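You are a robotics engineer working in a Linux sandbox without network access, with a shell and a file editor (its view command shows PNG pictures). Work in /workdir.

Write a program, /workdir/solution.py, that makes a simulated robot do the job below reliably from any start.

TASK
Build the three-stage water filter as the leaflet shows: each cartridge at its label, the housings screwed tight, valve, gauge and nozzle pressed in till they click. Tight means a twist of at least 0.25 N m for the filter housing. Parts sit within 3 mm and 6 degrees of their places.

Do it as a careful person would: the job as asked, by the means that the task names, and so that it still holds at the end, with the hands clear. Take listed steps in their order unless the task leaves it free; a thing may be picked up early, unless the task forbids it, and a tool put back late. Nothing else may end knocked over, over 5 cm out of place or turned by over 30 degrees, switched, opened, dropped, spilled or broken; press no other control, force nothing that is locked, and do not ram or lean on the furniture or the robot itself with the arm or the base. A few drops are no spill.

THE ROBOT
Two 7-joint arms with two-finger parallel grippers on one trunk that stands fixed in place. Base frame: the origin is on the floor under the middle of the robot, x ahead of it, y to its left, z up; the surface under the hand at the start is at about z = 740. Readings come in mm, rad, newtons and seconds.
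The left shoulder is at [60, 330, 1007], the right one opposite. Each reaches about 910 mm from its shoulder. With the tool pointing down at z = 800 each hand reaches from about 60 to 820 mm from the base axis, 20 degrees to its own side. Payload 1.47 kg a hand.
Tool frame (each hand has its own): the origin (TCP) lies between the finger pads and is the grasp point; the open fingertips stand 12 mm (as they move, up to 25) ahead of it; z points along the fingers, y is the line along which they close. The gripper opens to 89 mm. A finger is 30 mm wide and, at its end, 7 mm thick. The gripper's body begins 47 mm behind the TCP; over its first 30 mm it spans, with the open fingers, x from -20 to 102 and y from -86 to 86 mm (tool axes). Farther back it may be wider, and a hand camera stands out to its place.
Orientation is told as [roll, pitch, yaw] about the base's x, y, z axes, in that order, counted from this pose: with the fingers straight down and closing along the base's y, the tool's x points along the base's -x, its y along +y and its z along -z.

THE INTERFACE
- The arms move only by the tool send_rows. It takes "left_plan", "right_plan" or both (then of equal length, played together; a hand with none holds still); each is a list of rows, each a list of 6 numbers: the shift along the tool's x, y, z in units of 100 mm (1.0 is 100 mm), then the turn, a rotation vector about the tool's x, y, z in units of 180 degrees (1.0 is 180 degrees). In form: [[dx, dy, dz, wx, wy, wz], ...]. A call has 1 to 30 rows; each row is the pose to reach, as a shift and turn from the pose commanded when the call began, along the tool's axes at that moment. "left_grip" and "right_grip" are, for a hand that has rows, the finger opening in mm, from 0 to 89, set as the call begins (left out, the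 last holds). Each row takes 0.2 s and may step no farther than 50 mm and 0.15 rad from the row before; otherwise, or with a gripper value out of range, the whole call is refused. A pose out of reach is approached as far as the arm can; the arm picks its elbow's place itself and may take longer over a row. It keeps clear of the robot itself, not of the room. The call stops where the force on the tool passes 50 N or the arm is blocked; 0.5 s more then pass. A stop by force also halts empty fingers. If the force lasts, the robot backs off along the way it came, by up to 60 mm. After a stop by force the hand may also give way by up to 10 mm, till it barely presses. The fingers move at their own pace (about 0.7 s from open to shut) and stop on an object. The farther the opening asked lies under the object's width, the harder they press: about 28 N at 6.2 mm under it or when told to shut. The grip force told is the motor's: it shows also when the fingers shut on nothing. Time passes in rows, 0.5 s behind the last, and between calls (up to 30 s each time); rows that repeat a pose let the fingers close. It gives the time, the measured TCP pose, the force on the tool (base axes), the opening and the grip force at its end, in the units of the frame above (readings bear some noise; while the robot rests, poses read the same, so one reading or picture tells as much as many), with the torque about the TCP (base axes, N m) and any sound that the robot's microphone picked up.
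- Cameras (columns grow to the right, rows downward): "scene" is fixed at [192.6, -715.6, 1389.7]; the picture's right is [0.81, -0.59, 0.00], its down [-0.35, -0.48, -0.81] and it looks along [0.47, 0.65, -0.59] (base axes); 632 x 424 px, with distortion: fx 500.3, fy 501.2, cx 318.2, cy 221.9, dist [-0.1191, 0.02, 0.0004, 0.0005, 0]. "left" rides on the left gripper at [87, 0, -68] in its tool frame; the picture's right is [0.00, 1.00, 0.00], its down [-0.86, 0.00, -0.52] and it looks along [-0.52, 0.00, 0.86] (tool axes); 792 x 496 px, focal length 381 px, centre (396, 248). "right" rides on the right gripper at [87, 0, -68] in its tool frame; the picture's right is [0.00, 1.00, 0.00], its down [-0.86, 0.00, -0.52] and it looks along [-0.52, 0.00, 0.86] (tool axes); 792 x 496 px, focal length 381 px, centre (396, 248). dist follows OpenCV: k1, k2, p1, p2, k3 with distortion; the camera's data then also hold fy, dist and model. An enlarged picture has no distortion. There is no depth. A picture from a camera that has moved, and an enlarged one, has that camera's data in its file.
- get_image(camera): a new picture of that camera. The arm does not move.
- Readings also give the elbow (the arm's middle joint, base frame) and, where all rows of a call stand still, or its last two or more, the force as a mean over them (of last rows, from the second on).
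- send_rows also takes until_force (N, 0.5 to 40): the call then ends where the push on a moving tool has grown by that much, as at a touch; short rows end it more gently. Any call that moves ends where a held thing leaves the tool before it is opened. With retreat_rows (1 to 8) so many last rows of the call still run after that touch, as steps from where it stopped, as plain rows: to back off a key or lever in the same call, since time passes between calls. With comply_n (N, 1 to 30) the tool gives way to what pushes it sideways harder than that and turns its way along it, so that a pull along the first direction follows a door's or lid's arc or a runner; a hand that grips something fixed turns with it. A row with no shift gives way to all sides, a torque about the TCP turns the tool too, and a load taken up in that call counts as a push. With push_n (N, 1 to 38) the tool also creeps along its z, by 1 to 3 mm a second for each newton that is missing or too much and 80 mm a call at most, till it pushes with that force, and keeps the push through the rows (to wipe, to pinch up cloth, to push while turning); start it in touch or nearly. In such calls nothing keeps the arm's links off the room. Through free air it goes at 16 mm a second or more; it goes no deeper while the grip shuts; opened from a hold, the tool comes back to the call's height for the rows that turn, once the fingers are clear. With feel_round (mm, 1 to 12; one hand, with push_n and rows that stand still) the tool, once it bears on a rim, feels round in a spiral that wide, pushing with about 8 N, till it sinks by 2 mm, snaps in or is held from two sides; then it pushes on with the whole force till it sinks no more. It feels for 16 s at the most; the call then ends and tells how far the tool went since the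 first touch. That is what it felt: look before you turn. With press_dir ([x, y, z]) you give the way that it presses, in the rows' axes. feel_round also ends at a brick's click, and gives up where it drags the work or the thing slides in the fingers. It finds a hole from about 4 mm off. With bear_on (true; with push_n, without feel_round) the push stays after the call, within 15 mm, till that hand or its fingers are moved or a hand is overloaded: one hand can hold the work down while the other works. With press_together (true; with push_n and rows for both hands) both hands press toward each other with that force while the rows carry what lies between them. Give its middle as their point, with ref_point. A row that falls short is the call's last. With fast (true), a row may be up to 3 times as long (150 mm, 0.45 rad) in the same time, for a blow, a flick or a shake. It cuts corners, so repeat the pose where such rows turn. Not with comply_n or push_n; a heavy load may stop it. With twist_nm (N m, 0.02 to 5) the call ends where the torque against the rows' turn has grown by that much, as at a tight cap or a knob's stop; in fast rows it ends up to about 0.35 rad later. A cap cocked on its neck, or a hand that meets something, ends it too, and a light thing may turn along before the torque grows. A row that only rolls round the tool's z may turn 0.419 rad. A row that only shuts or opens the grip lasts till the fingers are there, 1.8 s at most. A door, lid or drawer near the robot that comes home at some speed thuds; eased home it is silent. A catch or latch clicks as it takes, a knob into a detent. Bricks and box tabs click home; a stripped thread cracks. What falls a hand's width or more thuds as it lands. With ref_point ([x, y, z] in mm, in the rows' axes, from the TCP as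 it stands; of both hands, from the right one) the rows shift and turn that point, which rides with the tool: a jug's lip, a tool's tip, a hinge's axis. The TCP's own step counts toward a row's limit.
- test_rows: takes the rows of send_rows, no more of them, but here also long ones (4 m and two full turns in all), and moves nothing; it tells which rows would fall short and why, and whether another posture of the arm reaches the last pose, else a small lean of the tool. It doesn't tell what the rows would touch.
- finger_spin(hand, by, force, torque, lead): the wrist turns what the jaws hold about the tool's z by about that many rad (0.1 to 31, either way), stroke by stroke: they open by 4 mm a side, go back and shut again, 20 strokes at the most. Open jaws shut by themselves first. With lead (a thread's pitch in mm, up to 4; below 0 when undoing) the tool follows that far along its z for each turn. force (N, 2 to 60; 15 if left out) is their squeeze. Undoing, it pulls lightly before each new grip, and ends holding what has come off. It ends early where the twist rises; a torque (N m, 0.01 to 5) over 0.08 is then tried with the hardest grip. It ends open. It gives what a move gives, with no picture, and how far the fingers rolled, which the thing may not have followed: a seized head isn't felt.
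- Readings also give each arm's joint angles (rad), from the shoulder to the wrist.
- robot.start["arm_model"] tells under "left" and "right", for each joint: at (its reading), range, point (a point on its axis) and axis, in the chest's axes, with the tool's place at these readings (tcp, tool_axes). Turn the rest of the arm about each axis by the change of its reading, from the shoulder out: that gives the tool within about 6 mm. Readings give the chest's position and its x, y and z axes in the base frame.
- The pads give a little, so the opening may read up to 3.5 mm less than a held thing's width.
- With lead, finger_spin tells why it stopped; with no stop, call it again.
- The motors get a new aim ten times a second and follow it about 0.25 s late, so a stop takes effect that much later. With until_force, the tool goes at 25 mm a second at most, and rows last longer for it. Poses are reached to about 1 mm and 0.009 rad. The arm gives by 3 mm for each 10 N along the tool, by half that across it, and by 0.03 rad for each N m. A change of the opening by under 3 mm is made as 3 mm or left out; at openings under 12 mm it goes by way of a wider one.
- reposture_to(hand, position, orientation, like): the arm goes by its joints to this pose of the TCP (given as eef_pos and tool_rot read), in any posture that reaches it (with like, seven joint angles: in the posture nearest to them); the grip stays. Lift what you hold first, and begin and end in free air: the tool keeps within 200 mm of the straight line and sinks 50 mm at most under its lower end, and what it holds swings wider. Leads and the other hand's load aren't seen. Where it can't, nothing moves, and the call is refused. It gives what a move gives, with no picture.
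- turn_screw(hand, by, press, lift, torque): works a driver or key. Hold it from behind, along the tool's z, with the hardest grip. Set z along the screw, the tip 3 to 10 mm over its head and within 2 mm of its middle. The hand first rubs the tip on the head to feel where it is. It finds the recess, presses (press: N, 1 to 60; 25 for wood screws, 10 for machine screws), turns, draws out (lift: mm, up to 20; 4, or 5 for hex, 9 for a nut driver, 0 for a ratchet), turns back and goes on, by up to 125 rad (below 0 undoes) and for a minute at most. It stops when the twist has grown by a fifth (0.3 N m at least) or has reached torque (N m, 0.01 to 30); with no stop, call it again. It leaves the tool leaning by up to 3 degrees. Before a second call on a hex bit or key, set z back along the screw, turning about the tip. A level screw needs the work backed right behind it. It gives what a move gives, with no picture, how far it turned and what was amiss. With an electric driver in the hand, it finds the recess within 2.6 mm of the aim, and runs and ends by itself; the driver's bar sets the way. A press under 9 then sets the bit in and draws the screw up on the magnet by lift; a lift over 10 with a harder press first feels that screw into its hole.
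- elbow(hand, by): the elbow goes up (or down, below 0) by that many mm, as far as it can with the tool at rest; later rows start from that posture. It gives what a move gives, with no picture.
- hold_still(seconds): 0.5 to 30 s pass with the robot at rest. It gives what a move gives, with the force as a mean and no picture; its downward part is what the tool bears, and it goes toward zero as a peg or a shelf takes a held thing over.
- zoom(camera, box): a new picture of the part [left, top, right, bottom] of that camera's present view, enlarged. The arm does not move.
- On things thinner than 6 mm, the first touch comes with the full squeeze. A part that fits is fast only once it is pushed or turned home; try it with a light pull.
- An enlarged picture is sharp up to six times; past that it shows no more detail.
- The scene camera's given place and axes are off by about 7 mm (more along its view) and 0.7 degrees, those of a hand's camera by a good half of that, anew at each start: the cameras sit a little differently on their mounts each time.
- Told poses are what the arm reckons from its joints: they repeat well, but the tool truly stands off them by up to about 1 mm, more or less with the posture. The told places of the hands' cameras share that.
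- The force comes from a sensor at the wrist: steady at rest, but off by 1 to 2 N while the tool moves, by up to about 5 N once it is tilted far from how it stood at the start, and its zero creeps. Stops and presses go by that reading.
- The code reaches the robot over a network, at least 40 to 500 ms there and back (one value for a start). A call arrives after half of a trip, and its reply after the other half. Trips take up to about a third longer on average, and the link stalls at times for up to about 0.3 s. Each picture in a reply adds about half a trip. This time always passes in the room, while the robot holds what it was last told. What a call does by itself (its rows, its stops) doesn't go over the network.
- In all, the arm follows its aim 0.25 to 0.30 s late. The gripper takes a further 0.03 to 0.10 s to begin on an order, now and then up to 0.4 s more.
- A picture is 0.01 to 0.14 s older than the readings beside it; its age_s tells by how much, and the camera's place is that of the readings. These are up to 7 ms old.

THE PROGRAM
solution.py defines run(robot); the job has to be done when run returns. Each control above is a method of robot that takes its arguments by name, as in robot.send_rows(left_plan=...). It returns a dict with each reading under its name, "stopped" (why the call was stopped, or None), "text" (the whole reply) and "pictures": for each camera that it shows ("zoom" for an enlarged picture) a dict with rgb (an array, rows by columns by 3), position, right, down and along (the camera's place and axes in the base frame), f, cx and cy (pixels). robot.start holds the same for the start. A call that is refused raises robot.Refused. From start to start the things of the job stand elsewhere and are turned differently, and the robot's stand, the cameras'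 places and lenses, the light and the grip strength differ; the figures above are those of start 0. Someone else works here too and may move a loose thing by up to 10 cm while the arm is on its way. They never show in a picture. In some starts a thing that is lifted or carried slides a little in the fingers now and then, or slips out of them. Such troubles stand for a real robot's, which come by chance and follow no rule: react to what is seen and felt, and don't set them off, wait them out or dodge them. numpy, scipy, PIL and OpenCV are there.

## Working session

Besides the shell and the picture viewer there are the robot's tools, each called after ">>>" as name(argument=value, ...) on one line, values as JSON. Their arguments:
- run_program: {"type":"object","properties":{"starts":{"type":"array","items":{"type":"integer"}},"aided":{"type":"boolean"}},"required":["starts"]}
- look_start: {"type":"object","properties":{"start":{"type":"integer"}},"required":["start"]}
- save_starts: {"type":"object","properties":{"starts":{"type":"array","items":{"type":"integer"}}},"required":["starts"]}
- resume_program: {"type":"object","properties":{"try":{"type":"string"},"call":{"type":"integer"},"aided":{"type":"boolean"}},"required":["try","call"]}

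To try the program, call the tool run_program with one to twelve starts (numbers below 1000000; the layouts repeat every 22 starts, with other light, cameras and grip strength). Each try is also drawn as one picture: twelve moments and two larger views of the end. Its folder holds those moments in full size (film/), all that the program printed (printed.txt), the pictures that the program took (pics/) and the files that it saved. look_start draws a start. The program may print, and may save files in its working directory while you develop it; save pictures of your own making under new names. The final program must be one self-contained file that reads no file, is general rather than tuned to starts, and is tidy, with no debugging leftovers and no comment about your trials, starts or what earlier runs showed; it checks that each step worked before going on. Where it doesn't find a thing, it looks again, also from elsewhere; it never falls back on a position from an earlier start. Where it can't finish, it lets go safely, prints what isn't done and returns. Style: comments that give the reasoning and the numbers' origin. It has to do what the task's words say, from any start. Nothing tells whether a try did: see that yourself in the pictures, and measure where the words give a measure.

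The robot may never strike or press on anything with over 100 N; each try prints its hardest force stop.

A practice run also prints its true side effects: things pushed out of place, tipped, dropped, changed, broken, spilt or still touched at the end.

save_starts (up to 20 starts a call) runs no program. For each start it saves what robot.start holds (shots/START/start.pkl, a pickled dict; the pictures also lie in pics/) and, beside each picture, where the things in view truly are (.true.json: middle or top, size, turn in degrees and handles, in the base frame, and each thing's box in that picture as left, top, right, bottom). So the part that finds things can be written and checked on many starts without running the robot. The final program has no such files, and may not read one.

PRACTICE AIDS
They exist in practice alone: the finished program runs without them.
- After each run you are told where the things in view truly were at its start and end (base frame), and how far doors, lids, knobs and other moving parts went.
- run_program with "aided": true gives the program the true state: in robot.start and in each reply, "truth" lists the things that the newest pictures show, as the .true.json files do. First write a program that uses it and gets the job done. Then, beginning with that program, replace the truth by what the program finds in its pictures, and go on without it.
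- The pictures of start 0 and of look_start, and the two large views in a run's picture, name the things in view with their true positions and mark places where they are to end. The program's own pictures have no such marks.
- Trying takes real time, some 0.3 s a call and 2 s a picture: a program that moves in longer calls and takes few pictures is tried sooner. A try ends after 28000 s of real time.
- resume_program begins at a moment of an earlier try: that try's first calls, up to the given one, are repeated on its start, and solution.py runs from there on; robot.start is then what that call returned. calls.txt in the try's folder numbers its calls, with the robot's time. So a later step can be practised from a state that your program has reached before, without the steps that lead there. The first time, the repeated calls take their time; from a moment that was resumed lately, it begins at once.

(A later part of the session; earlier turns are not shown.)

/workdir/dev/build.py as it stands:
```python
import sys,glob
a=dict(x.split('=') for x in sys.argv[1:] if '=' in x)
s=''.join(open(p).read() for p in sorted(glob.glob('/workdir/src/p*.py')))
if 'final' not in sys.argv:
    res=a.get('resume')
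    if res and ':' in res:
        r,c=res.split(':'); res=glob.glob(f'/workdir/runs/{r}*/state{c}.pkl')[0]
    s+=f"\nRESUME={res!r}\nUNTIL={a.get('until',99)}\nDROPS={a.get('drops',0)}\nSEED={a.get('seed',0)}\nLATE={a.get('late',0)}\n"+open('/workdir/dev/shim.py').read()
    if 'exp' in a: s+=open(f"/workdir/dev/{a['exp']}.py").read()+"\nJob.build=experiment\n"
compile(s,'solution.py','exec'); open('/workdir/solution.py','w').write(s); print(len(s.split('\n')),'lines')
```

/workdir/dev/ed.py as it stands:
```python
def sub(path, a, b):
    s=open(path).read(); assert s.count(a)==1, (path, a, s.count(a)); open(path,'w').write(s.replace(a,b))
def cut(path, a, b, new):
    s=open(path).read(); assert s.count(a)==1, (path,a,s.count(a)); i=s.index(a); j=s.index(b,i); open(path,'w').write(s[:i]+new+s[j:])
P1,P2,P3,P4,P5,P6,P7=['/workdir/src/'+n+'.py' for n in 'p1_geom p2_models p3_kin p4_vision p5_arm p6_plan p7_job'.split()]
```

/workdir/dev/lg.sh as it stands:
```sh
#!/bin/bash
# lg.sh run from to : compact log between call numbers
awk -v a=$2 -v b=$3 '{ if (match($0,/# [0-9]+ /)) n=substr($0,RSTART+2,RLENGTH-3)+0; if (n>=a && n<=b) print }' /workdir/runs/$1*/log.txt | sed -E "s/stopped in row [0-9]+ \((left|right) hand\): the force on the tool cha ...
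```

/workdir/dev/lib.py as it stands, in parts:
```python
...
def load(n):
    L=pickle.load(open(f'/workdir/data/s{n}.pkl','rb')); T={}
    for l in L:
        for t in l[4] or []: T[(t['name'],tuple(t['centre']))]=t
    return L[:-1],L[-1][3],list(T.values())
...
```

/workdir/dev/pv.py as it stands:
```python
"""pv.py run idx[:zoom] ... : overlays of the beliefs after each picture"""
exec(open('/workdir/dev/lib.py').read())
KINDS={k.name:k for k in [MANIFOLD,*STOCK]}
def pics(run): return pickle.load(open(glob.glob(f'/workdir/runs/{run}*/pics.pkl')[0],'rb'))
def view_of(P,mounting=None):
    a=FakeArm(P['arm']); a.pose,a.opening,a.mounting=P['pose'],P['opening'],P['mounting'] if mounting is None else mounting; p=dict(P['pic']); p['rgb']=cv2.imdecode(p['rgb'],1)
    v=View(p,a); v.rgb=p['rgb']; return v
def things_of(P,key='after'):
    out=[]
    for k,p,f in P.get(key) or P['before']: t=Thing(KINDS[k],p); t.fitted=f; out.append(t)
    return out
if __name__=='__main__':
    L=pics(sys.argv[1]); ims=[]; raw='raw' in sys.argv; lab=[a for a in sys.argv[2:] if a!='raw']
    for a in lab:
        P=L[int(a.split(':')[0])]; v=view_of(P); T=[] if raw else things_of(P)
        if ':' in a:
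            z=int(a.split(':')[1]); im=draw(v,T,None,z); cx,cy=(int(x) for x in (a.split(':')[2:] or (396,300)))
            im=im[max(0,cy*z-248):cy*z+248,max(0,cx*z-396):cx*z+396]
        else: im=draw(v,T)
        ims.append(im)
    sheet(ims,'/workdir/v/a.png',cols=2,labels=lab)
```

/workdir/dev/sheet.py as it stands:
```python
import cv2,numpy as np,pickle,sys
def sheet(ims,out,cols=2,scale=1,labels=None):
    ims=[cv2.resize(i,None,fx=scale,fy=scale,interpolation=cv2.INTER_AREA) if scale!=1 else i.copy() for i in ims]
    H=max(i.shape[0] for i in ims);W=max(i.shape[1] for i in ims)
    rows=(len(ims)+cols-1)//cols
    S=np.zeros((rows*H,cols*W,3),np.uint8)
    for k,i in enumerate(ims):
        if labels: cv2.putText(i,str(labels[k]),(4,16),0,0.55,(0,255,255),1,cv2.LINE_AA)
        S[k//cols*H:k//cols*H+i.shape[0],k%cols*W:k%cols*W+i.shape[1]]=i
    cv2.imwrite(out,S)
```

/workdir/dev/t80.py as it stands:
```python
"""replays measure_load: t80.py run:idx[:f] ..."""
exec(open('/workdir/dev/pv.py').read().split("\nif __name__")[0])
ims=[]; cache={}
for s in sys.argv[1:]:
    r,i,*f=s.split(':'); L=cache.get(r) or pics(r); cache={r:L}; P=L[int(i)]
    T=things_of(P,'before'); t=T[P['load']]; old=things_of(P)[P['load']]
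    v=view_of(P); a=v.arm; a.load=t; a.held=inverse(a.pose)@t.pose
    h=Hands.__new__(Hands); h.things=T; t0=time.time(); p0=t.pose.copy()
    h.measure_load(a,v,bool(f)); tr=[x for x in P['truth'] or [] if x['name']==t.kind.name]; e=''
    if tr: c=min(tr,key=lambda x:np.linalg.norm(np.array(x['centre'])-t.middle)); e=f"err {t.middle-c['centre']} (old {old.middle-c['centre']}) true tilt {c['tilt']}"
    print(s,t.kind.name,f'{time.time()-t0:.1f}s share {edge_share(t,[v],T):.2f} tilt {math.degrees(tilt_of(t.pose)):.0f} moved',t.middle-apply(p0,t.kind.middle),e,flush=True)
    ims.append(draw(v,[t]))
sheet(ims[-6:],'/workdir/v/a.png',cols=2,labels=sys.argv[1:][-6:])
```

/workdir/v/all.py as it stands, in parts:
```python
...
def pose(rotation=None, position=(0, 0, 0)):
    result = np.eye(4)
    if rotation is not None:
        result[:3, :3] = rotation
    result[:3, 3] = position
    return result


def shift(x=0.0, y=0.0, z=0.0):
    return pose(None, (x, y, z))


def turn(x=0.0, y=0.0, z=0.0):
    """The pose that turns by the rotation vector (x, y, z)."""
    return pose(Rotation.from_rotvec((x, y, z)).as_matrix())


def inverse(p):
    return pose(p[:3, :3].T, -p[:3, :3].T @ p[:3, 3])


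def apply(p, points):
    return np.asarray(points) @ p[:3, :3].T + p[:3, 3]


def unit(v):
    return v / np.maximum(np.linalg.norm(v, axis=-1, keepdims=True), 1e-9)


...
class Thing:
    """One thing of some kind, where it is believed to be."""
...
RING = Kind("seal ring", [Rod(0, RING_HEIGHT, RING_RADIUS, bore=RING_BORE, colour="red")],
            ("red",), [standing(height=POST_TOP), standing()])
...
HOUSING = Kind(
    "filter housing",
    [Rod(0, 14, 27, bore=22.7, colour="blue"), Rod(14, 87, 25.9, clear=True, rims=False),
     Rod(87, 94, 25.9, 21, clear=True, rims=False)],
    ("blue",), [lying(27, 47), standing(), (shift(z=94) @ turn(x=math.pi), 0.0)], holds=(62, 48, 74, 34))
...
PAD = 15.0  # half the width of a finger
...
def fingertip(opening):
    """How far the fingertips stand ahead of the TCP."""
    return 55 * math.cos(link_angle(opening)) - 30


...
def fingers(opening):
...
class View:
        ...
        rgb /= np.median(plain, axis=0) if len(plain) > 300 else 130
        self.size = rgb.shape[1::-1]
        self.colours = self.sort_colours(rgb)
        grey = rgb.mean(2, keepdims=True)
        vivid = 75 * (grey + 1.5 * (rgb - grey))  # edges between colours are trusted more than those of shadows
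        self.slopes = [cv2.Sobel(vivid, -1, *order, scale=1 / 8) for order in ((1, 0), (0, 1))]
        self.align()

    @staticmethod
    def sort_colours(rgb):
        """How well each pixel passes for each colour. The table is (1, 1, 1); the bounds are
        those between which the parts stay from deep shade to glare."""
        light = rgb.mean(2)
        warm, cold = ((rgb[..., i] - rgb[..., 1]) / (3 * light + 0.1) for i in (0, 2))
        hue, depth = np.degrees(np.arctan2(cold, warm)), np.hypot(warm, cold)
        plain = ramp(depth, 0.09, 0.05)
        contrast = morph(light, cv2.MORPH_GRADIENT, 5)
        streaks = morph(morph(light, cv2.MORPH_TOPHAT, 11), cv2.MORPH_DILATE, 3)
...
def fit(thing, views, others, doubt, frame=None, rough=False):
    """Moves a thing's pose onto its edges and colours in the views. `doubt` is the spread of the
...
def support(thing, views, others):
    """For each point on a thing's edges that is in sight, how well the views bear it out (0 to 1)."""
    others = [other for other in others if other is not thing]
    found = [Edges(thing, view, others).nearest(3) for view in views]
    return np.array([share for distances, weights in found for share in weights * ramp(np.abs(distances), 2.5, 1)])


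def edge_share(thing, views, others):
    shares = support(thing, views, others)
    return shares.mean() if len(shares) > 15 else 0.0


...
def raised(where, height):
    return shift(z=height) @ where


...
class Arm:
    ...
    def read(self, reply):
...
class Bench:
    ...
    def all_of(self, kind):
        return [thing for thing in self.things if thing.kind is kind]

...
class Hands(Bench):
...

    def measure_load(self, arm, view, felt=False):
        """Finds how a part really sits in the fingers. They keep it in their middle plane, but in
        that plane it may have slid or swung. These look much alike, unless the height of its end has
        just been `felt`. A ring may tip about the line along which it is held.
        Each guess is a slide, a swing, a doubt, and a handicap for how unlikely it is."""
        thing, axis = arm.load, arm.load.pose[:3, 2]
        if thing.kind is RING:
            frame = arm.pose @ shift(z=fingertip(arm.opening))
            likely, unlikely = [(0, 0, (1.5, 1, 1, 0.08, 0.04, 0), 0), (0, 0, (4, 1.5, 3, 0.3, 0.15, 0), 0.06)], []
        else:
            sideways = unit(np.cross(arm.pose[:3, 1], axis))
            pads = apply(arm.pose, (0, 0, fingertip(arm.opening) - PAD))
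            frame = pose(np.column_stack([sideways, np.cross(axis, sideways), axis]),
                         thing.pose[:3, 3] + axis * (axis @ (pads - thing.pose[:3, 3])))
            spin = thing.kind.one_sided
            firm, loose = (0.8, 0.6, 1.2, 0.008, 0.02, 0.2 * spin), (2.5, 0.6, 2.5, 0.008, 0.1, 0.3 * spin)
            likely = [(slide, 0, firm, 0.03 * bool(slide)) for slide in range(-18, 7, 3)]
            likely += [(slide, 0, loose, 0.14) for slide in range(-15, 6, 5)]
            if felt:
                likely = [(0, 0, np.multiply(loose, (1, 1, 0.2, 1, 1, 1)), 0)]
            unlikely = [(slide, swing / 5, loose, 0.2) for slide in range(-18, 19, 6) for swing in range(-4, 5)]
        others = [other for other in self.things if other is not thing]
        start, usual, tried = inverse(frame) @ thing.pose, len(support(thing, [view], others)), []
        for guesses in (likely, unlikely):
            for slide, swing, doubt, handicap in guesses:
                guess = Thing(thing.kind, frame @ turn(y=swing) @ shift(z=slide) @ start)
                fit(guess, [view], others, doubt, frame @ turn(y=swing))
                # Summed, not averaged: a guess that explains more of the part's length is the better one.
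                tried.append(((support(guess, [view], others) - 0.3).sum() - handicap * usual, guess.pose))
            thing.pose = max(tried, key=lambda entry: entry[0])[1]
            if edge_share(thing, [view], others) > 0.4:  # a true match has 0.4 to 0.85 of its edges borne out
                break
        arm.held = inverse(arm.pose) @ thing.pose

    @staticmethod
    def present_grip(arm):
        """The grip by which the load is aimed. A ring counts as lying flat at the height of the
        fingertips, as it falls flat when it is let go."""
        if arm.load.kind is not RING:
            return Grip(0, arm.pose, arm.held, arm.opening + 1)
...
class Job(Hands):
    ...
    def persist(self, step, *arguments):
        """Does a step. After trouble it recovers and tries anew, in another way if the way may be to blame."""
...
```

```bash
cd /workdir; python3 - <<'EOF'
exec(open('/workdir/dev/ed.py').read())
cut(P7,'    def measure_load(self, arm, view, felt=False):','    @staticmethod\n    def present_grip','''    def measure_load(self, arm, view, felt=False):
        """Finds how a part really sits in the fingers. They keep it in their middle plane, but in that
        plane it may have slid along its axis or swung, or have sagged toward the fingertips while it was
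        carried level. Slide and swing look much alike, unless the height of its end has just been `felt`.
        A ring may tip about the line along which it is held.
        Each guess is a sag, a slide, a swing, a doubt, and a handicap for how unlikely it is."""
        thing, axis = arm.load, arm.load.pose[:3, 2]
        if thing.kind is RING:
            frame = arm.pose @ shift(z=fingertip(arm.opening))
            likely, unlikely = [(0, 0, 0, (1.5, 1, 1, 0.08, 0.04, 0), 0), (0, 0, 0, (4, 1.5, 3, 0.3, 0.15, 0), 0.06)], []
        else:
            outward = unit(np.cross(arm.pose[:3, 1], axis))
            outward *= math.copysign(1, outward @ arm.pose[:3, 2])
            pads = apply(arm.pose, (0, 0, fingertip(arm.opening) - PAD))
            frame = pose(np.column_stack([outward, np.cross(axis, outward), axis]),
                         thing.pose[:3, 3] + axis * (axis @ (pads - thing.pose[:3, 3])))
            spin, sags = thing.kind.one_sided, range(6, 25, 6)
            firm, loose = (0.8, 0.6, 1.2, 0.008, 0.02, 0.2 * spin), (2.5, 0.6, 2.5, 0.008, 0.1, 0.3 * spin)
            likely = [(0, slide, 0, firm, 0.03 * bool(slide)) for slide in range(-18, 7, 3)]
            likely += [(0, slide, 0, loose, 0.14) for slide in range(-15, 6, 5)]
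            likely += [(sag, slide, 0, loose, 0.16) for sag in sags for slide in range(-12, 7, 6)]
            if felt:
                likely = [(sag, 0, 0, np.multiply(loose, (1, 1, 0.2, 1, 1, 1)), 0.08 * bool(sag)) for sag in (0, *sags)]
            unlikely = [(0, slide, swing / 5, loose, 0.2) for slide in range(-18, 19, 6) for swing in range(-4, 5)]
        others = [other for other in self.things if other is not thing]
        start, usual, tried = inverse(frame) @ thing.pose, len(support(thing, [view], others)), []
        for guesses in (likely, unlikely):
            for sag, slide, swing, doubt, handicap in guesses:
                pivot = frame @ shift(sag) @ turn(y=swing)
                guess = Thing(thing.kind, pivot @ shift(z=slide) @ start)
                fit(guess, [view], others, doubt, pivot)
                # Summed, not averaged: a guess that explains more of the part's length is the better one.
                tried.append(((support(guess, [view], others) - 0.3).sum() - handicap * usual, guess.pose))
            thing.pose = max(tried, key=lambda entry: entry[0])[1]
            if edge_share(thing, [view], others) > 0.4:  # a true match has 0.4 to 0.85 of its edges borne out
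                break
        arm.held = inverse(arm.pose) @ thing.pose

''')
EOF
cat dev/lib.py | head -20; python3 dev/t80.py 066:1 066:2:f 064_start3005:66 052_start114:68 054_start124:88:f 048_start126:124:f
```

```text
import os
import sys,pickle,time,glob,os
sys.path.insert(0,'/workdir/dev')
from sheet import sheet
PARTS=sorted(glob.glob('/workdir/src/p*.py'))
exec(compile(''.join(open(p).read() for p in PARTS),'/workdir/v/all.py','exec')); open('/workdir/v/all.py','w').write(''.join(open(p).read() for p in PARTS))
np.set_printoptions(precision=2,suppress=True,linewidth=170)
def load(n):
    L=pickle.load(open(f'/workdir/data/s{n}.pkl','rb')); T={}
    for l in L:
        for t in l[4] or []: T[(t['name'],tuple(t['centre']))]=t
    return L[:-1],L[-1][3],list(T.values())
class FakeArm:
    def __init__(s,h): s.name=h; s.mounting=np.eye(4)
def views_of(L):
    arms={h:FakeArm(h) for h in('left','right')}; V=[]
    for tag,h,p,r,_ in L:
        a=arms[h]; a.pose=pose(Rotation.from_euler('xyz',r[h+'_tool_rot']).as_matrix()@TOOL_DOWN,r[h+'_eef_pos']); a.opening=r[h+'_grip_width']
        v=View(p,a); v.tag=tag; v.rgb=p['rgb']; V.append(v)
    return arms,V
066:1 filter housing 1.2s share 0.63 tilt 6 moved [15.35 16.24 -2.4 ] err [ 0.96  0.91 -0.6 ] (old [-14.72 -15.45   2.79]) true tilt 0
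066:2:f filter housing 0.2s share 0.48 tilt 4 moved [12.85 13.84 -1.4 ] err [ 0.12 -0.87  4.14] (old [-12.18 -13.09   5.63]) true tilt 12
064_start3005:66 filter housing 1.2s share 0.67 tilt 1 moved [13.23 12.73 -3.48] 
052_start114:68 filter housing 4.2s share 0.28 tilt 1 moved [  1.53  -0.28 -18.66] err [  2.48   0.3  -18.38] (old [  2.46   0.46 -18.33]) true tilt 0
054_start124:88:f filter housing 2.3s share 0.74 tilt 1 moved [-0.25 -0.56 17.99] err [-0.64 -0.58  1.22] (old [ -4.24   1.41 -16.51]) true tilt 1
048_start126:124:f pressure gauge 0.2s share 0.46 tilt 2 moved [-0.79 -2.08  0.37] err [-0.61  1.42 -2.07] (old [-0.32  3.41 -2.21]) true tilt 10
```

View /workdir/v/a.png

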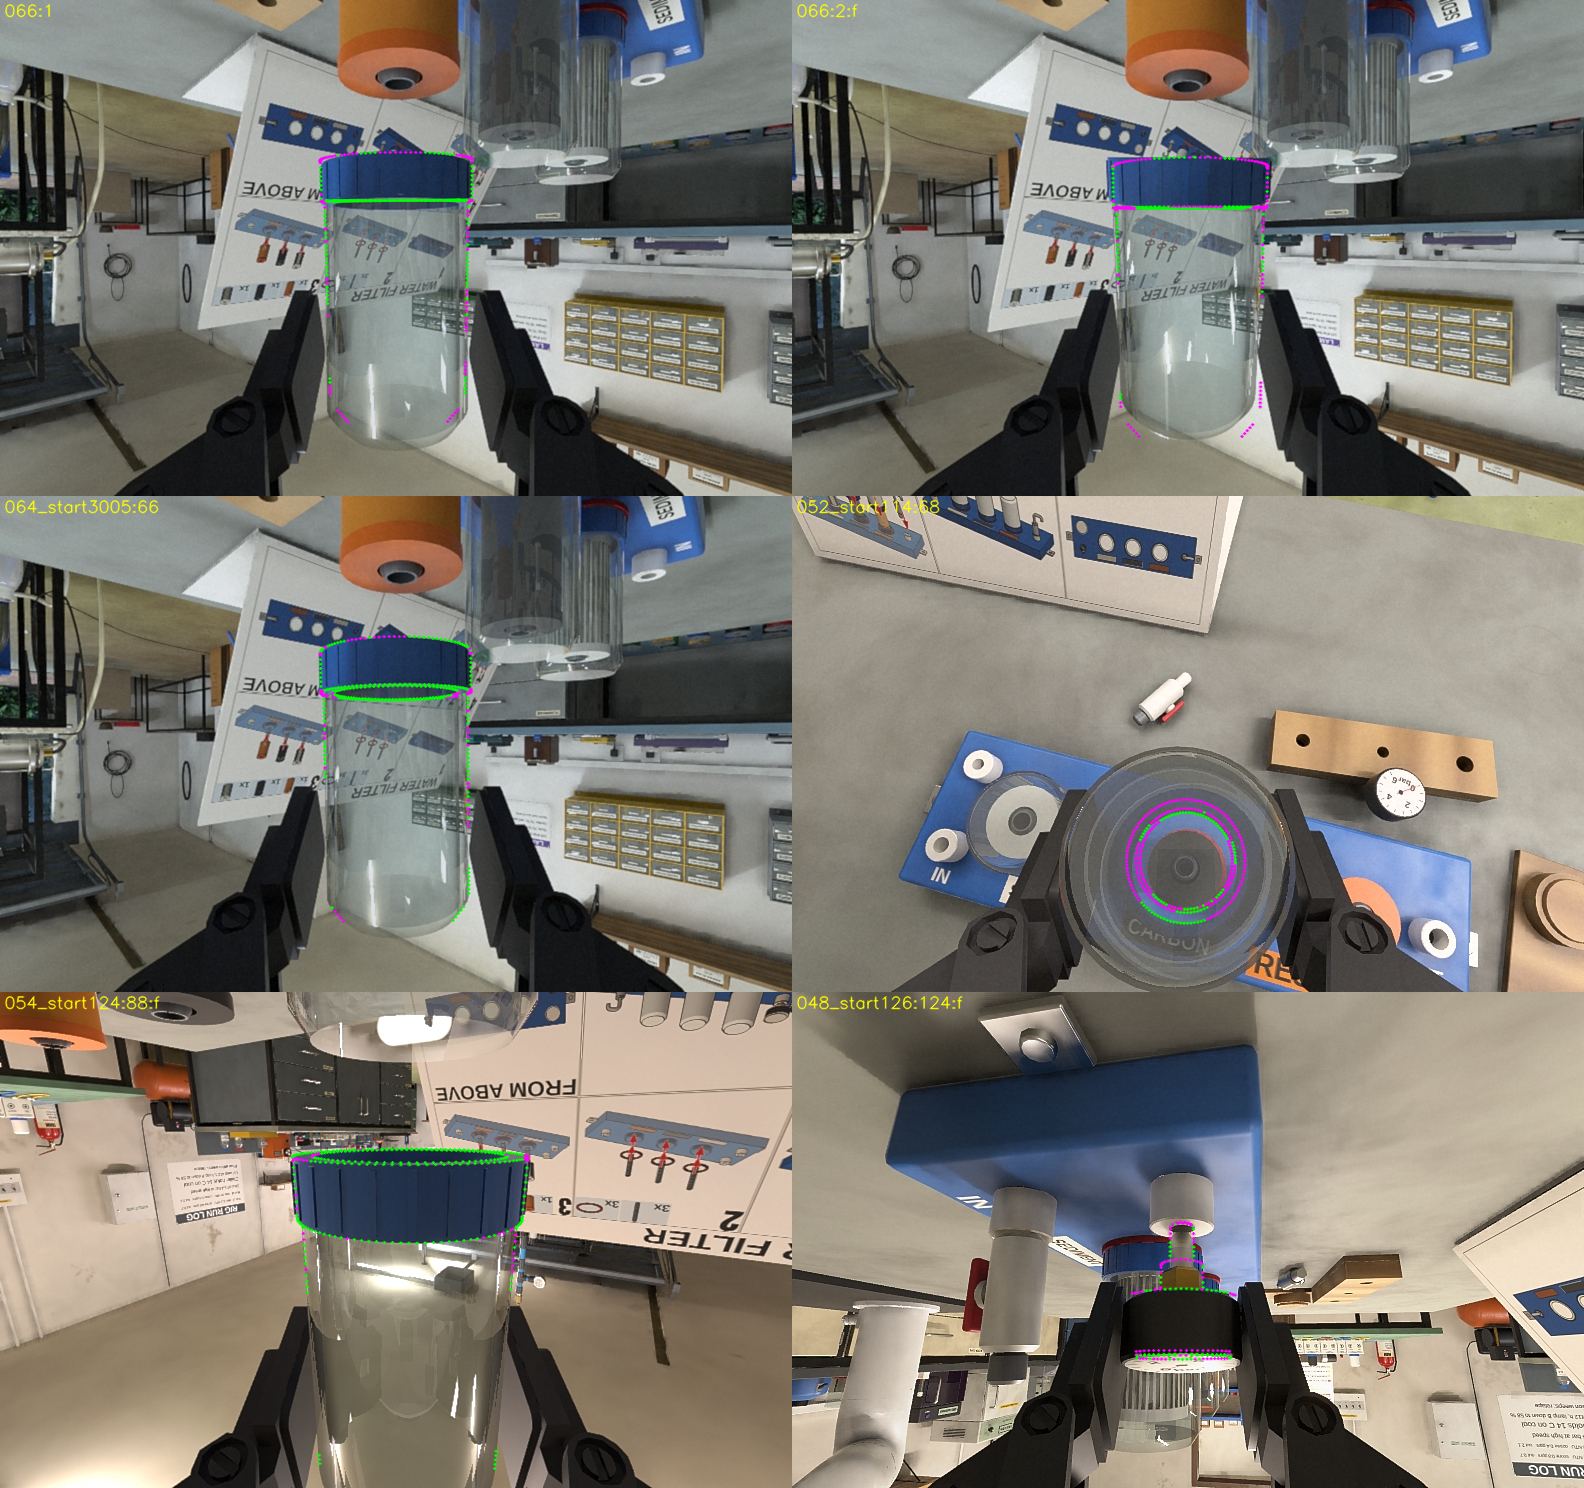

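```bash
cd /workdir; sed -n 34,150p src/p6_plan.py
```

```text
def body(arm, tools, joints, opening, load=None):
    """Points on the hand, its load and the arm in some postures, and the room that each needs."""
    points, needs = probe(round(opening))
    if load is not None:
        points, needs = np.vstack([points, load]), np.concatenate([needs, np.ones(len(load))])
    tools = np.reshape(tools, (-1, 4, 4))
    hand = points @ tools[:, :3, :3].transpose(0, 2, 1) + tools[:, None, :3, 3]
    _, links, _ = arm.chain.forward(joints)
    upper_arm = np.linspace(links[:, 1], links[:, 3], 11, axis=1)[:, 5:]  # its first half is not over the table
    forearm = np.linspace(links[:, 3], links[:, 4], 9, axis=1)
    return np.hstack([hand, upper_arm, forearm]), np.concatenate([needs, [UPPER_ARM] * 6, [FOREARM] * 9])


def between(local, grow=0.0):
    """Of points in the frame of the pads' centre, those that lie between the pads."""
    x, _, z = local.T
    return local[(np.abs(x) < PAD + grow) & (z < PAD + grow) & (z > PAD - 44)]


def lowered(pads, skin, height):
    """Centres the pads on what lies between them, their lowest corner no lower than `height`.
    Returns their pose and the points of the skin in its frame."""
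    for _ in range(2):
        across = between(apply(inverse(pads), skin))[:, 1]
        across = across if len(across) else np.zeros(1)
        pads = pads @ shift(y=(across.min() + across.max()) / 2)
        corner = pads[2, 3] - np.abs(pads[2, :3]) @ (PAD, np.ptp(across) / 2 + 11, PAD)
        pads = raised(pads, max(0, height - corner))
    return pads, apply(inverse(pads), skin)


def grip_at(cost, pads, width, where):
    tool = pads @ shift(z=PAD - fingertip(width))
    return Grip(cost, tool, inverse(tool) @ where, width)


def rod_grips(thing):
    """The ways to grip a part across its axis, so that it can be fitted."""
    kind = thing.kind
    upright = abs(thing.pose[2, 2]) > 0.85
    ends = [thing.pose]
    if kind.reversible and not upright:
        ends.append(thing.pose @ shift(z=2 * kind.middle[2]) @ turn(x=math.pi))
    for where in ends:
        skin = apply(where, kind.skin)
        level = math.atan2(where[2, 1], where[2, 0])
        spins = ([(0, spin) for spin in ROUND] if upright else
                 [(0.6 * abs(roll), turn(z=level + half + rad(12 * roll))) for half in (0, math.pi) for roll in (0, 1, -1)])
        for (penalty, spin), lean, (rank, height) in itertools.product(spins, LEANS, enumerate(kind.holds)):
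            wanted = where @ shift(z=height) @ spin @ pose(TOOL_DOWN) @ turn(y=lean)
            if wanted[2, 2] > 0.05:
                continue
            pads, local = lowered(wanted, skin, TABLE + OVER_TABLE)
            if np.abs((inverse(pads) @ wanted)[::2, 3]).max() < PAD - 3:
                grip = grip_at(0.3 * rank + penalty, pads, min(np.ptp(between(local)[:, 1]), WIDEST), where)
                if kind is NOZZLE and grip.width > SLIM + 0.5:  # a finger on its spout would tip it
                    continue
                # The camera should see the part's lower end from the side, to aim it at its place.
                sight = np.linalg.norm(np.cross(unit(grip.held[:3, 3] - CAMERA[:3, 3]), grip.held[:3, 2]))
                yield grip._replace(cost=grip.cost + ramp(sight, 0.5, 0.2))


def level_grips(thing):
    """Pads that close about level on a thing: in every direction and lean, at every place."""
    skin = apply(thing.pose, thing.kind.fine)
    top, middle = skin[:, 2].max(), thing.middle
    heights = [TABLE + OVER_TABLE] if top < TABLE + 21 else [top - 10, min(top - 18, middle[2] - 8) if top < TABLE + 60 else top - 25]
    for yaw, lean, roll in itertools.product(ROUND, (0, 15, -15, 30, -30, 45, -45, -60), (0, 8, -8)):
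        attitude = yaw @ pose(TOOL_DOWN) @ turn(y=-rad(lean)) @ turn(x=rad(roll))
        aside = (skin - middle) @ yaw[:3, 0]
        for place, height in itertools.product(spread(aside.min() - 10, aside.max() + 10, 3 + thing.kind.radius / 15), heights):
            near = skin[np.abs(aside - place) < 26]
            pads = shift(*(middle + place * yaw[:3, 0])[:2], height + PAD) @ attitude
            yield (0.03 * abs(roll) + 0.02 * abs(place), *lowered(pads, near, height))


def swung(thing, angle):
    """A thing's pose after a turn about the vertical through the middle of its axis."""
    hub = apply(thing.pose, (0, 0, thing.kind.middle[2]))
    return shift(*hub) @ turn(z=angle) @ shift(*-hub) @ thing.pose


def at_rest(thing):
    """The pose into which a thing settles on the table, with its axis upright or level."""
    axis = thing.pose[:3, 2]
    settled = unit(axis * ((0, 0, 1) if abs(axis[2]) > 0.7 else (1, 1, 0)))
    where = shift(*thing.middle) @ turn(*np.cross(axis, settled)) @ shift(*-thing.middle) @ thing.pose
    return raised(where, TABLE - apply(where, thing.kind.fine)[:, 2].min())


def loose_grips(thing):
    """Any firm grip, to get a thing out of a corner. It is firm if both pads bear with their faces,
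    not their edges, at places that lie opposite within the angle of friction; and it is sure if
    that stays so when the pads are some millimetres off. Pads that close aslant on the middle of
    a slim lying part will do as well, as they swing it into their own direction."""
    slim = thing.kind in (TUBE, VALVE, NOZZLE) and abs(thing.pose[2, 2]) < 0.3
    hub = apply(thing.pose, (0, 0, thing.kind.middle[2]))
    for cost, pads, local in level_grips(thing):
        touched = between(local, -3)
        least, width, outer, most = (np.ptp(between(local, grow)[:, 1]) if len(between(local, grow)) else 0 for grow in (-5, -3, 1.5, 3))
        if not width or not 7 < outer < WIDEST - 7:
            continue
        a, b = (touched[side * touched[:, 1] > (side * touched[:, 1]).max() - 0.7][:, ::2] for side in (-1, 1))
        offset = np.maximum(0, np.maximum(a.min(0) - b.max(0), b.min(0) - a.max(0)))
        swing = wrap(2 * (math.atan2(*pads[1::-1, 1]) + math.pi / 2 - math.atan2(*thing.pose[1::-1, 2]))) / 2
        if outer < width + 1.5 and np.linalg.norm(offset) < 0.2 * width:
            yield grip_at(cost + 0.5 + ramp(width, 50, 75) + 2 * ramp(most - least, 1, 8), pads, width, thing.pose)
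        elif slim and abs(swing) < rad(62) and np.linalg.norm((hub - pads[:3, 3])[:2]) < 12:
            x, y, z = apply(inverse(pads), hub)
            grip = grip_at(cost + 0.6 + abs(swing) + 4 * abs(pads[2, 1]) + 2 * ramp(max(abs(x), z), PAD - 4, PAD + 1),
                           pads, SLIM, shift(*-y * pads[:2, 1]) @ swung(thing, swing))
            yield grip._replace(width=outer, swing=swing)


def raking_tools(thing, direction):
    """Poses of a shut hand that can draw a part in some direction: its fingertips come down behind the
    part, or else till 4 mm over its back. The less they reach down its side, the more it costs."""
```

```bash
cd /workdir; grep -h "< measure_load" runs/06[1-4]*/log.txt | awk '{for(i=1;i<=NF;i++) if($i=="share") print $(i+1)}' | sort -n | awk '{b=int($1*10); c[b]++} END{for(k in c) print k/10, c[k]}' | sort -n; for r in runs/06[1-4]*; do awk -v r=$r '/^> insert/{k=$0} /< measure_load/{for(i=1;i<=NF;i++) if($i=="share" && $(i+1)<0.4 && k!~/ring/) print r,k,$0}' $r/log.txt; done
```

```text
0.1 2
0.2 8
0.3 8
0.4 38
0.5 99
0.6 134
0.7 95
0.8 88
0.9 1
runs/062_start2006 > insert filter housing   < measure_load [635.3 -30.1 862.7] share 0.24 
runs/062_start2006 > insert filter housing   < measure_load [643.9 -30.2 864.9] share 0.27 
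runs/062_start2019 > insert inlet valve   < measure_load [612.7 135.9 810.3] share 0.35 
runs/062_start2019 > insert pressure gauge   < measure_load [670.6 137.4 817.1] share 0.27 
runs/062_start2019 > insert pressure gauge   < measure_load [673.2 135.4 768.3] share 0.22 
runs/062_start2019 > insert pressure gauge   < measure_load [671.9 136.2 809.4] share 0.12 
runs/062_start2019 > insert pressure gauge   < measure_load [671.1 136.5 772.4] share 0.13 
runs/063_start2995 > insert outlet nozzle   < measure_load [ 641.3 -197.6  810.8] share 0.24 
runs/063_start2995 > insert outlet nozzle   < measure_load [ 639.6 -197.6  770.1] share 0.36 
runs/063_start2995 > insert outlet nozzle   < measure_load [ 640.3 -197.4  811.3] share 0.28 
runs/063_start2998 > insert inlet valve   < measure_load [613.   87.7 810.8] share 0.25 
runs/063_start2998 > insert inlet valve   < measure_load [612.9  89.5 782.7] share 0.26 
runs/064_start3005 > insert filter housing   < measure_load [640.4 -19.  881. ] share 0.37 
runs/064_start3008 > insert outlet nozzle   < measure_load [ 639.7 -197.2  812.4] share 0.34 
runs/064_start3008 > insert outlet nozzle   < measure_load [ 639.8 -198.4  781.9] share 0.35 
runs/064_start3010 > insert core tube   < measure_load [642.1 -20.5 807.3] share 0.35 
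runs/064_start3012 > insert filter housing   < measure_load [640.4 -17.8 881.1] share 0.39 
runs/064_start3012 > insert outlet nozzle   < measure_load [641.  -98.4 810.6] share 0.32 
```

```bash
cd /workdir; for r in runs/06[1-4]*; do awk -v r=$(basename $r) '/^> insert/{k=$0; first=1} /picture [0-9]+ .* aim/{p=$4} /< measure_load/{for(i=1;i<=NF;i++) if($i=="share" && $(i+1)<0.42 && k!~/ring/ && first) printf "%s:%s ", r,p; first=0}' $r/log.txt; done > /tmp/low; cat /tmp/low; echo; python3 dev/t80.py $(cat /tmp/low | tr ' ' '\n' | grep -v -E "3005" | tr '\n' ' ')
```

```text
062_start2006:59 062_start2006:63 062_start2012:88 062_start2019:67 062_start2019:82 062_start2019:114 063_start2995:99 063_start2995:112 063_start2998:86 064_start3005:66 064_start3008:101 064_start3010:56 064_start3012:61 064_start3012:94 
062_start2006:59 filter housing 3.8s share 0.24 tilt 3 moved [ -2.63   0.13 -18.55] 
062_start2006:63 filter housing 1.4s share 0.41 tilt 1 moved [-0.72 -0.18  1.81] 
062_start2012:88 pressure gauge 1.4s share 0.41 tilt 0 moved [-0.73  0.08 -1.17] 
062_start2019:67 inlet valve 5.4s share 0.35 tilt 0 moved [ 0.76 -0.88 -0.26] 
062_start2019:82 pressure gauge 3.3s share 0.63 tilt 19 moved [12.41 -6.1  -0.48] 
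062_start2019:114 pressure gauge 3.6s share 0.33 tilt 46 moved [ 3.16 -3.04  5.56] 
063_start2995:99 outlet nozzle 3.8s share 0.24 tilt 0 moved [-0.12 -0.19  0.8 ] 
063_start2995:112 outlet nozzle 3.9s share 0.28 tilt 0 moved [-0.83  0.06  0.84] 
063_start2998:86 inlet valve 5.1s share 0.25 tilt 0 moved [0.55 0.19 0.49] 
064_start3008:101 outlet nozzle 3.5s share 0.34 tilt 0 moved [-0.52  0.21  3.09] 
064_start3010:56 core tube 3.5s share 0.35 tilt 1 moved [ 1.04 -1.65 -0.75] 
064_start3012:61 filter housing 4.5s share 0.39 tilt 1 moved [-0.32 -0.75 -0.86] 
064_start3012:94 outlet nozzle 3.6s share 0.32 tilt 0 moved [ 0.66 -0.12  0.59] 
```

```bash
cd /workdir; python3 dev/t80.py 062_start2006:59 062_start2006:63 063_start2995:99 063_start2998:86 064_start3012:61 064_start3008:101 >/dev/null; dev/lg.sh 062_start2006 365 400 | head -60
```

```text
 # 365 890s L send 1 [635.4 -31.6 967.2] F [ 0.4 -0.1 -0.5] w 53.7 
 # 366 picture 60 left aim
 > measure_load
 < measure_load [643.9 -30.2 864.9] share 0.27 
 > mouth filter housing
 < mouth [ -0.3 0.2 118.5]
 # 367 892s L send 1 [634.8 -32. 974.8] F [ 0.4 -0.1 -0.3] w 53.7 
 > lower
 # 368 896s L send 16 {u: 3.5} [635.5 -31.6 955.6] F [ 0.1 -0.1 -0.2] w 53.7 
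 # 369 902s L send 30 {u: 3.5} [635.9 -31.8 920.1] F [ 0.3 -0.3 -0.2] Tz 0.07 w 53.7 
 # 370 909s L send 30 {u: 3.5} [635.2 -31.9 885. ] F [ 0.3 0. -0.1] w 53.7 
 # 371 911s L send 4 {u: 3.5} [635.2 -31.9 879.2] F [ 0.3 -0.1 -0.2] w 53.7 
 # 372 912s L send 1 [635.4 -31.9 880.9] F [ 0.2 -0.1 -0.3] Tz 0.05 w 53.7 
 # 373 913s L send 1 {g: 68.7} [635.4 -32. 881. ] F [0.2 0. 0.1] w 68.4 
 # 374 916s L send 7 [635.2 -31.1 950.2] F [0.3 0.1 0.4] w 68.4 
 # 375 picture 61 left insert
 > seen_at filter housing
 < seen_at merit 0.48 
> tighten filter housing
 # 378 924s R send 1 {g: 68.0} [ 250.3 -480.2 1129.5] F [-0.3 0. -0.5] w 67.5 
 # 381 934s R send 16 {u: 5} [640.3 -30.6 878.7] F [-0.7 0.7 -0.5] w 67.5 
 # 382 993s R fing {'by': 22, 'force': 20, 'torque': 0.45, 'lead': 3} [640.3 -29.9 870.6] F [-0.2 0.7 -0.9] w 66.9 the twist at the wrist rose to the torque asked for ['fingers rolled: 15.499', 'strokes: 7']
 # 383 994s R send 1 {g: 68.0} [640.3 -29.9 870.7] F [-0.2 0.6 -1. ] w 66.9 
 # 384 997s R send 7 [640.3 -30.2 940.8] F [ 0.2 0.4 -0.6] w 66.9 
 > feel_in_place filter housing filter housing
 > set_fingers_on filter housing
 # 385 998s R send 1 {g: 0.0} [640.4 -30. 940.8] F [ 0.2 0.3 -0.4] w 0.0 
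 # 387 1009s R send 30 {u: 3} [640.3 -30.4 909. ] F [ 0.4 0.1 -0.5] w 0.0 
 # 388 1013s R send 20 {u: 3} [640.9 -30.2 892.7] F [-0.6 0.4 -0.1] w 0.0 TOUCH
 # 389 1014s R send 7 {u: 3} [640.8 -30.2 892.7] F [-0.7 0.3 0. ] w 0.0 TOUCH
 < set_fingers_on 34.4
 # 390 1016s R send 3 [640.8 -30.6 962.3] F [0.4 0.6 0.1] w 0.0 
== 11 filter housing call 390 t 1016 cpu 88
> take filter housing
 > come_to filter housing
 # 393 1024s L send 1 {g: 65.75} [ 250.1 480.3 1129.5] F [ 0.2 -0.2 0.1] w 65.7 
 # 396 1031s L send 2 [607.7 460.7 844.4] F [ 0.2 -0.1 0.4] w 65.7 
 # 397 picture 62 left come_to
 gone? filter housing False moved 2.0 
 < come_to left lean 15/75 cost 1.7 w 52 s 0 o 66 back 0/45 
 # 398 1032s L send 1 [607.4 458.9 844. ] F [-0.1 -0.3 0.3] w 65.7 
 # 399 1039s L send 28 {u: 5} [607.7 459. 774.2] F [-0.1 -0.4 0.2] w 65.7 
 # 400 1040s L send 1 {g: 39.75} [607.7 459.1 774.2] F [-0.1 -0.2 0.4] w 53.1 
```

View /workdir/v/a.png

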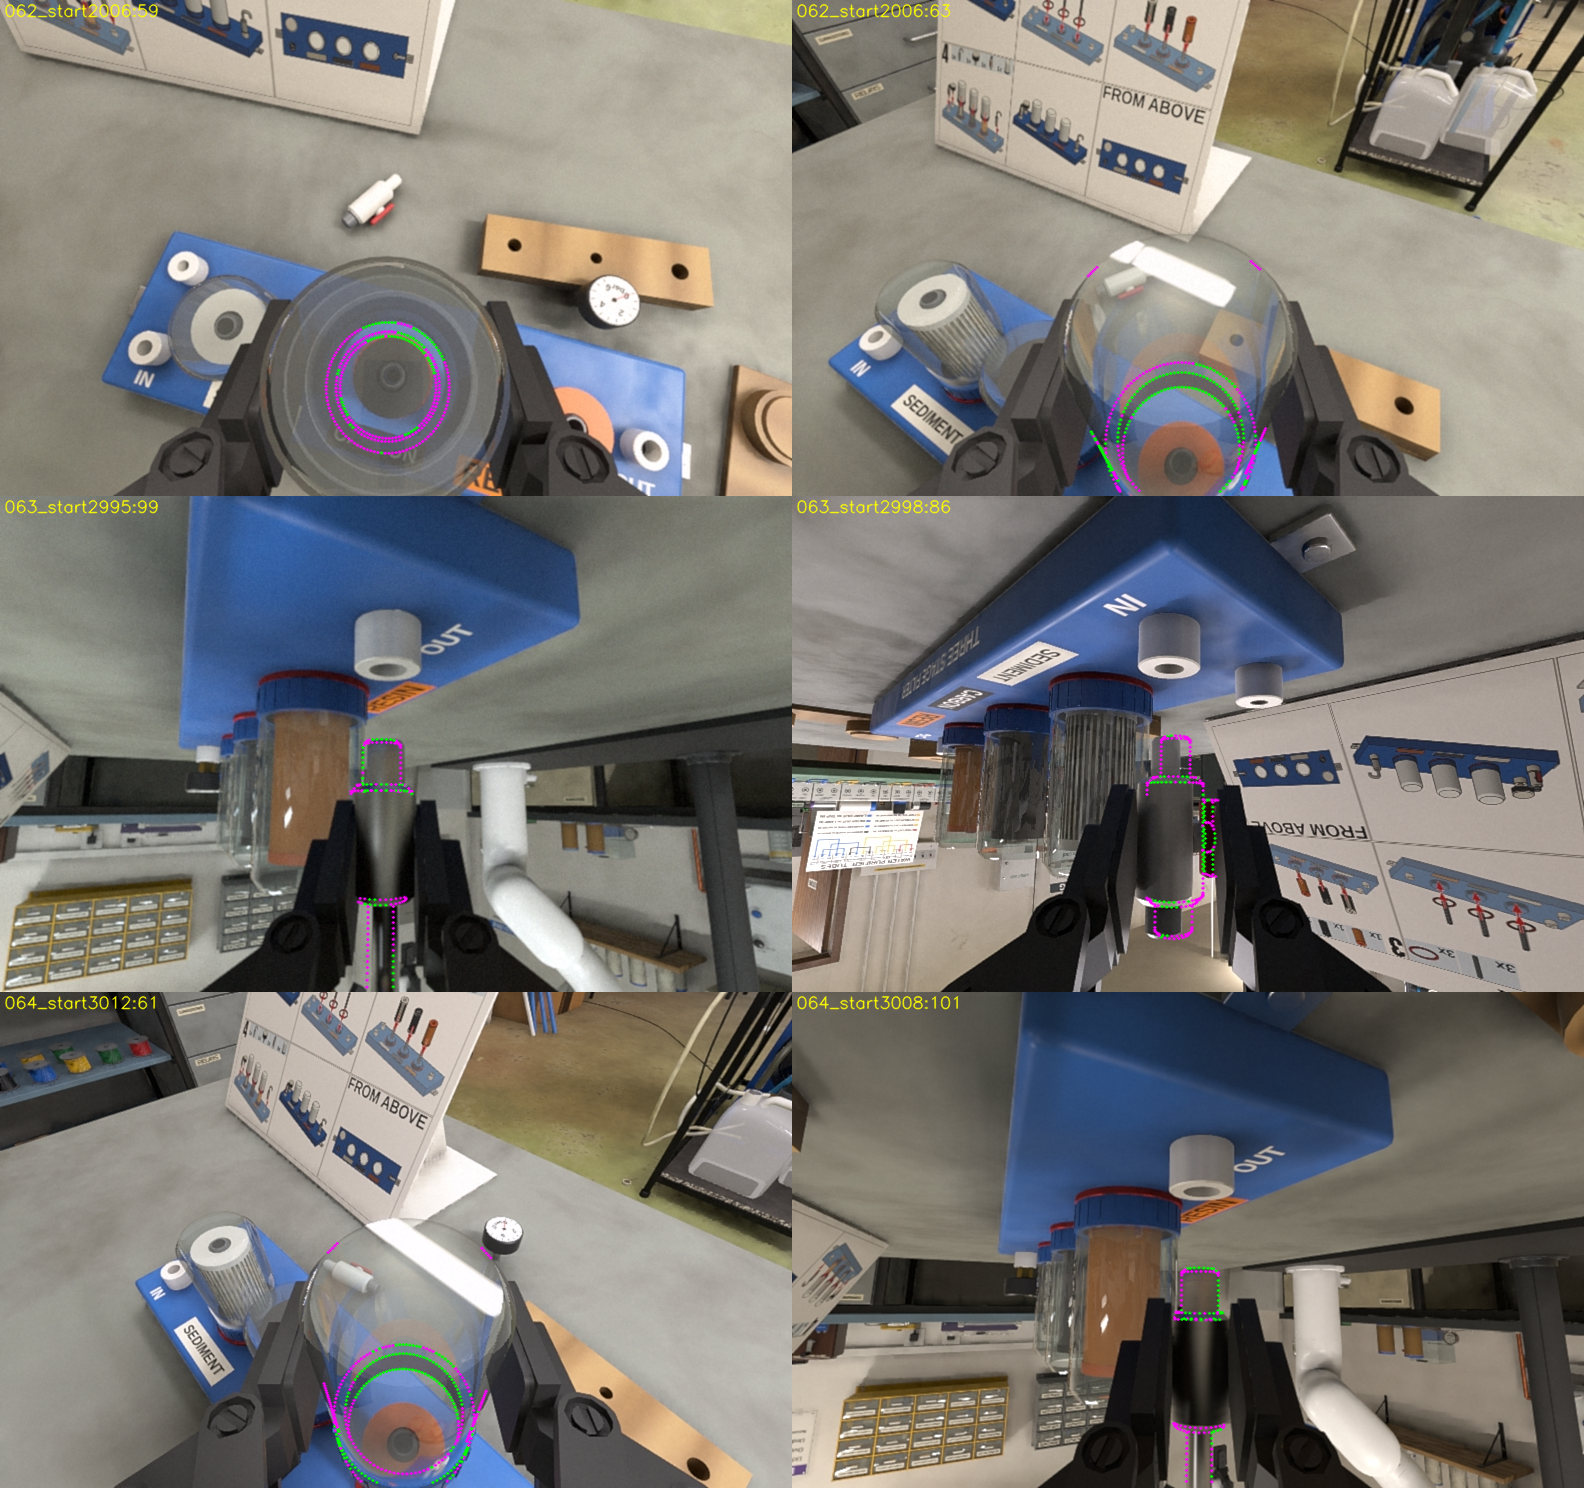

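```bash
cd /workdir; cat > dev/t83.py <<'EOF'
import pickle,numpy as np
D=pickle.load(open('/workdir/data/loadscores0.pkl','rb'))+pickle.load(open('/workdir/data/loadscores1.pkl','rb'))
def best(res,clip):
    return max(res,key=lambda x:max(x[3],clip)-{'firm':0.03*bool(x[2]),'loose':0.14,'out':0.16}[x[0]])
for c in (-9,0,0.05):
    E=np.array([np.linalg.norm(best(d[4],c)[5]) for d in D]); print(c,' mean %.2f  >3: %d >5: %d'%(E.mean(),(E>3).sum(),(E>5).sum()))
    for d in D:
        b,o=best(d[4],c),best(d[4],-9)
        if b is not o: print('  ',d[:4],b[:3],'%.2f %.2f'%b[3:5],b[5].round(1),'| old',o[:3],'%.2f %.2f'%o[3:5],o[5].round(1))
EOF
python3 dev/t83.py; python3 - <<'EOF'
exec(open('/workdir/dev/ed.py').read())
sub(P7,'''                # Summed, not averaged: a guess that explains more of the part's length is the better one.
                tried.append(((support(guess, [view], others) - 0.3).sum() - handicap * usual, guess.pose))
''','''                # Summed, not averaged: a guess that explains more of the part's length is the better one.
                # Chance bears out 0.3 of the edges; among guesses that do no better, the handicap decides.
                tried.append((max((support(guess, [view], others) - 0.3).sum(), 0) - handicap * usual, guess.pose))
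''')
EOF
python3 dev/t80.py 062_start2006:59 052_start114:68 062_start2019:82 062_start2019:114 063_start2995:99 057_start128:113 053_start121:58
```

```text
-9  mean 1.49  >3: 10 >5: 3
0  mean 1.43  >3: 9 >5: 2
   ('054_start125', 139, 'outlet nozzle', 1) ('firm', 0, 0) -0.03 0.27 [1.3 1.5 0.6] | old ('firm', 0, 3) 0.00 0.30 [ 1.4  1.6 -1.2]
   ('052_start114', 68, 'filter housing', 0) ('firm', 0, 0) -0.07 0.23 [-1.1 -0.1  0.2] | old ('firm', 0, -18) -0.02 0.28 [-2.5  0.3 18.4]
   ('057_start128', 113, 'outlet nozzle', 14) ('firm', 0, 0) -0.16 0.15 [-3.  -7.   2.4] | old ('firm', 0, 3) -0.12 0.16 [-2.3 -7.2 -0.9]
0.05  mean 1.45  >3: 10 >5: 3
   ('054_start125', 139, 'outlet nozzle', 1) ('firm', 0, 0) -0.03 0.27 [1.3 1.5 0.6] | old ('firm', 0, 3) 0.00 0.30 [ 1.4  1.6 -1.2]
   ('052_start114', 68, 'filter housing', 0) ('firm', 0, 0) -0.07 0.23 [-1.1 -0.1  0.2] | old ('firm', 0, -18) -0.02 0.28 [-2.5  0.3 18.4]
   ('050_start130', 69, 'inlet valve', 0) ('firm', 0, 0) -0.17 0.13 [ 7.  -1.3 -1.4] | old ('loose', 0, 0) 0.18 0.48 [ 2.5 -0.3 -0.4]
   ('057_start128', 113, 'outlet nozzle', 14) ('firm', 0, 0) -0.16 0.15 [-3.  -7.   2.4] | old ('firm', 0, 3) -0.12 0.16 [-2.3 -7.2 -0.9]
062_start2006:59 filter housing 3.5s share 0.19 tilt 0 moved [ 0.25 -0.2  -0.38] 
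052_start114:68 filter housing 3.8s share 0.23 tilt 0 moved [ 0.1  -0.24 -0.51] err [ 1.05  0.34 -0.23] (old [  2.46   0.46 -18.33]) true tilt 0
062_start2019:82 pressure gauge 4.0s share 0.63 tilt 19 moved [12.41 -6.1  -0.48] 
062_start2019:114 pressure gauge 4.0s share 0.12 tilt 0 moved [-0.22 -0.11 -0.69] 
063_start2995:99 outlet nozzle 3.7s share 0.24 tilt 0 moved [-0.12 -0.19  0.8 ] 
057_start128:113 outlet nozzle 3.4s share 0.15 tilt 0 moved [-1.46  1.14 -0.47] err [-7.58 -0.88 -2.46] (old [-7.41 -1.63  0.87]) true tilt 14
053_start121:58 resin cartridge 1.2s share 0.70 tilt 0 moved [  2.22   2.39 -23.17] err [0.26 0.47 0.75] (old [0.26 0.47 0.75]) true tilt 0
```

```bash
cd /workdir; cat > dev/e9.py <<'EOF'

def experiment(s):
    place = s.places[11]
    thing = [t for t in s.all_of(HOUSING) if not t.fitted][0]
    thing.pose, thing.fitted, place.thing = raised(place.frame, place.rest), True, thing
    s.persist(s.fill, place)
EOF
python3 dev/build.py resume=064_start3005:440 exp=e9
```

```text
2702 lines
```

>>> resume_program(try="064_start3005", call=525)

```text
start 3005: the program ran to its end; ended at 1709 s after 28 calls; force stops 0; side effects: none; picture: runs/067_start3005/film.png
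truly, at the start (base frame, mm): seal ring middle [530.0, -218.0, 760.0], turned -83.0 degrees; core tube middle [523.0, -326.0, 790.0], turned -98.0 degrees; sediment cartridge middle [706.0, 375.0, 776.0], turned 60.0 degrees; seal ring middle [620.0, -207.0, 760.0], turned -83.0 degrees; core tube middle [572.0, -332.0, 790.0], turned -98.0 degrees; carbon cartridge middle [745.0, 246.0, 776.0], turned -4.0 degrees; seal ring middle [709.0, -196.0, 760.0], turned -83.0 degrees; core tube middle [622.0, -339.0, 790.0], turned -98.0 degrees; resin cartridge middle [588.0, 289.0, 776.0], turned -78.0 degrees; filter housing middle [564.0, 441.0, 767.0], turned 160.0 degrees; filter housing middle [672.0, 485.0, 767.0], turned -154.0 degrees; filter housing middle [768.0, 504.0, 767.0], turned 50.0 degrees; inlet valve middle [736.0, 39.0, 749.0], turned 5.0 degrees; pressure gauge middle [723.0, -55.0, 762.0], turned -41.0 degrees; outlet nozzle middle [888.0, -46.0, 747.0], turned 42.0 degrees; tube block middle [572.0, -332.0, 755.0], turned -98.0 degrees
truly, at the end (base frame, mm): seal ring middle [639.0, 157.0, 772.0], turned -5.0 degrees; sediment cartridge middle [640.0, 158.0, 820.0], turned -30.0 degrees; seal ring middle [639.0, 70.0, 772.0], turned -74.0 degrees; carbon cartridge middle [640.0, 69.0, 820.0], turned 26.0 degrees; resin cartridge middle [640.0, -19.0, 820.0], turned 45.0 degrees; filter housing middle [640.0, 158.0, 821.0], turned -127.0 degrees; filter housing middle [640.0, 70.0, 821.0], turned 58.0 degrees; filter housing middle [640.0, -18.0, 821.0], turned 11.0 degrees; inlet valve middle [438.0, 160.0, 748.0], turned 153.0 degrees; pressure gauge middle [427.0, -7.0, 758.0], turned -60.0 degrees; outlet nozzle middle [360.0, -138.0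, 747.0], turned -16.0 degrees
[468] END calls 468 t 1709 cpu 1 pics 0
```

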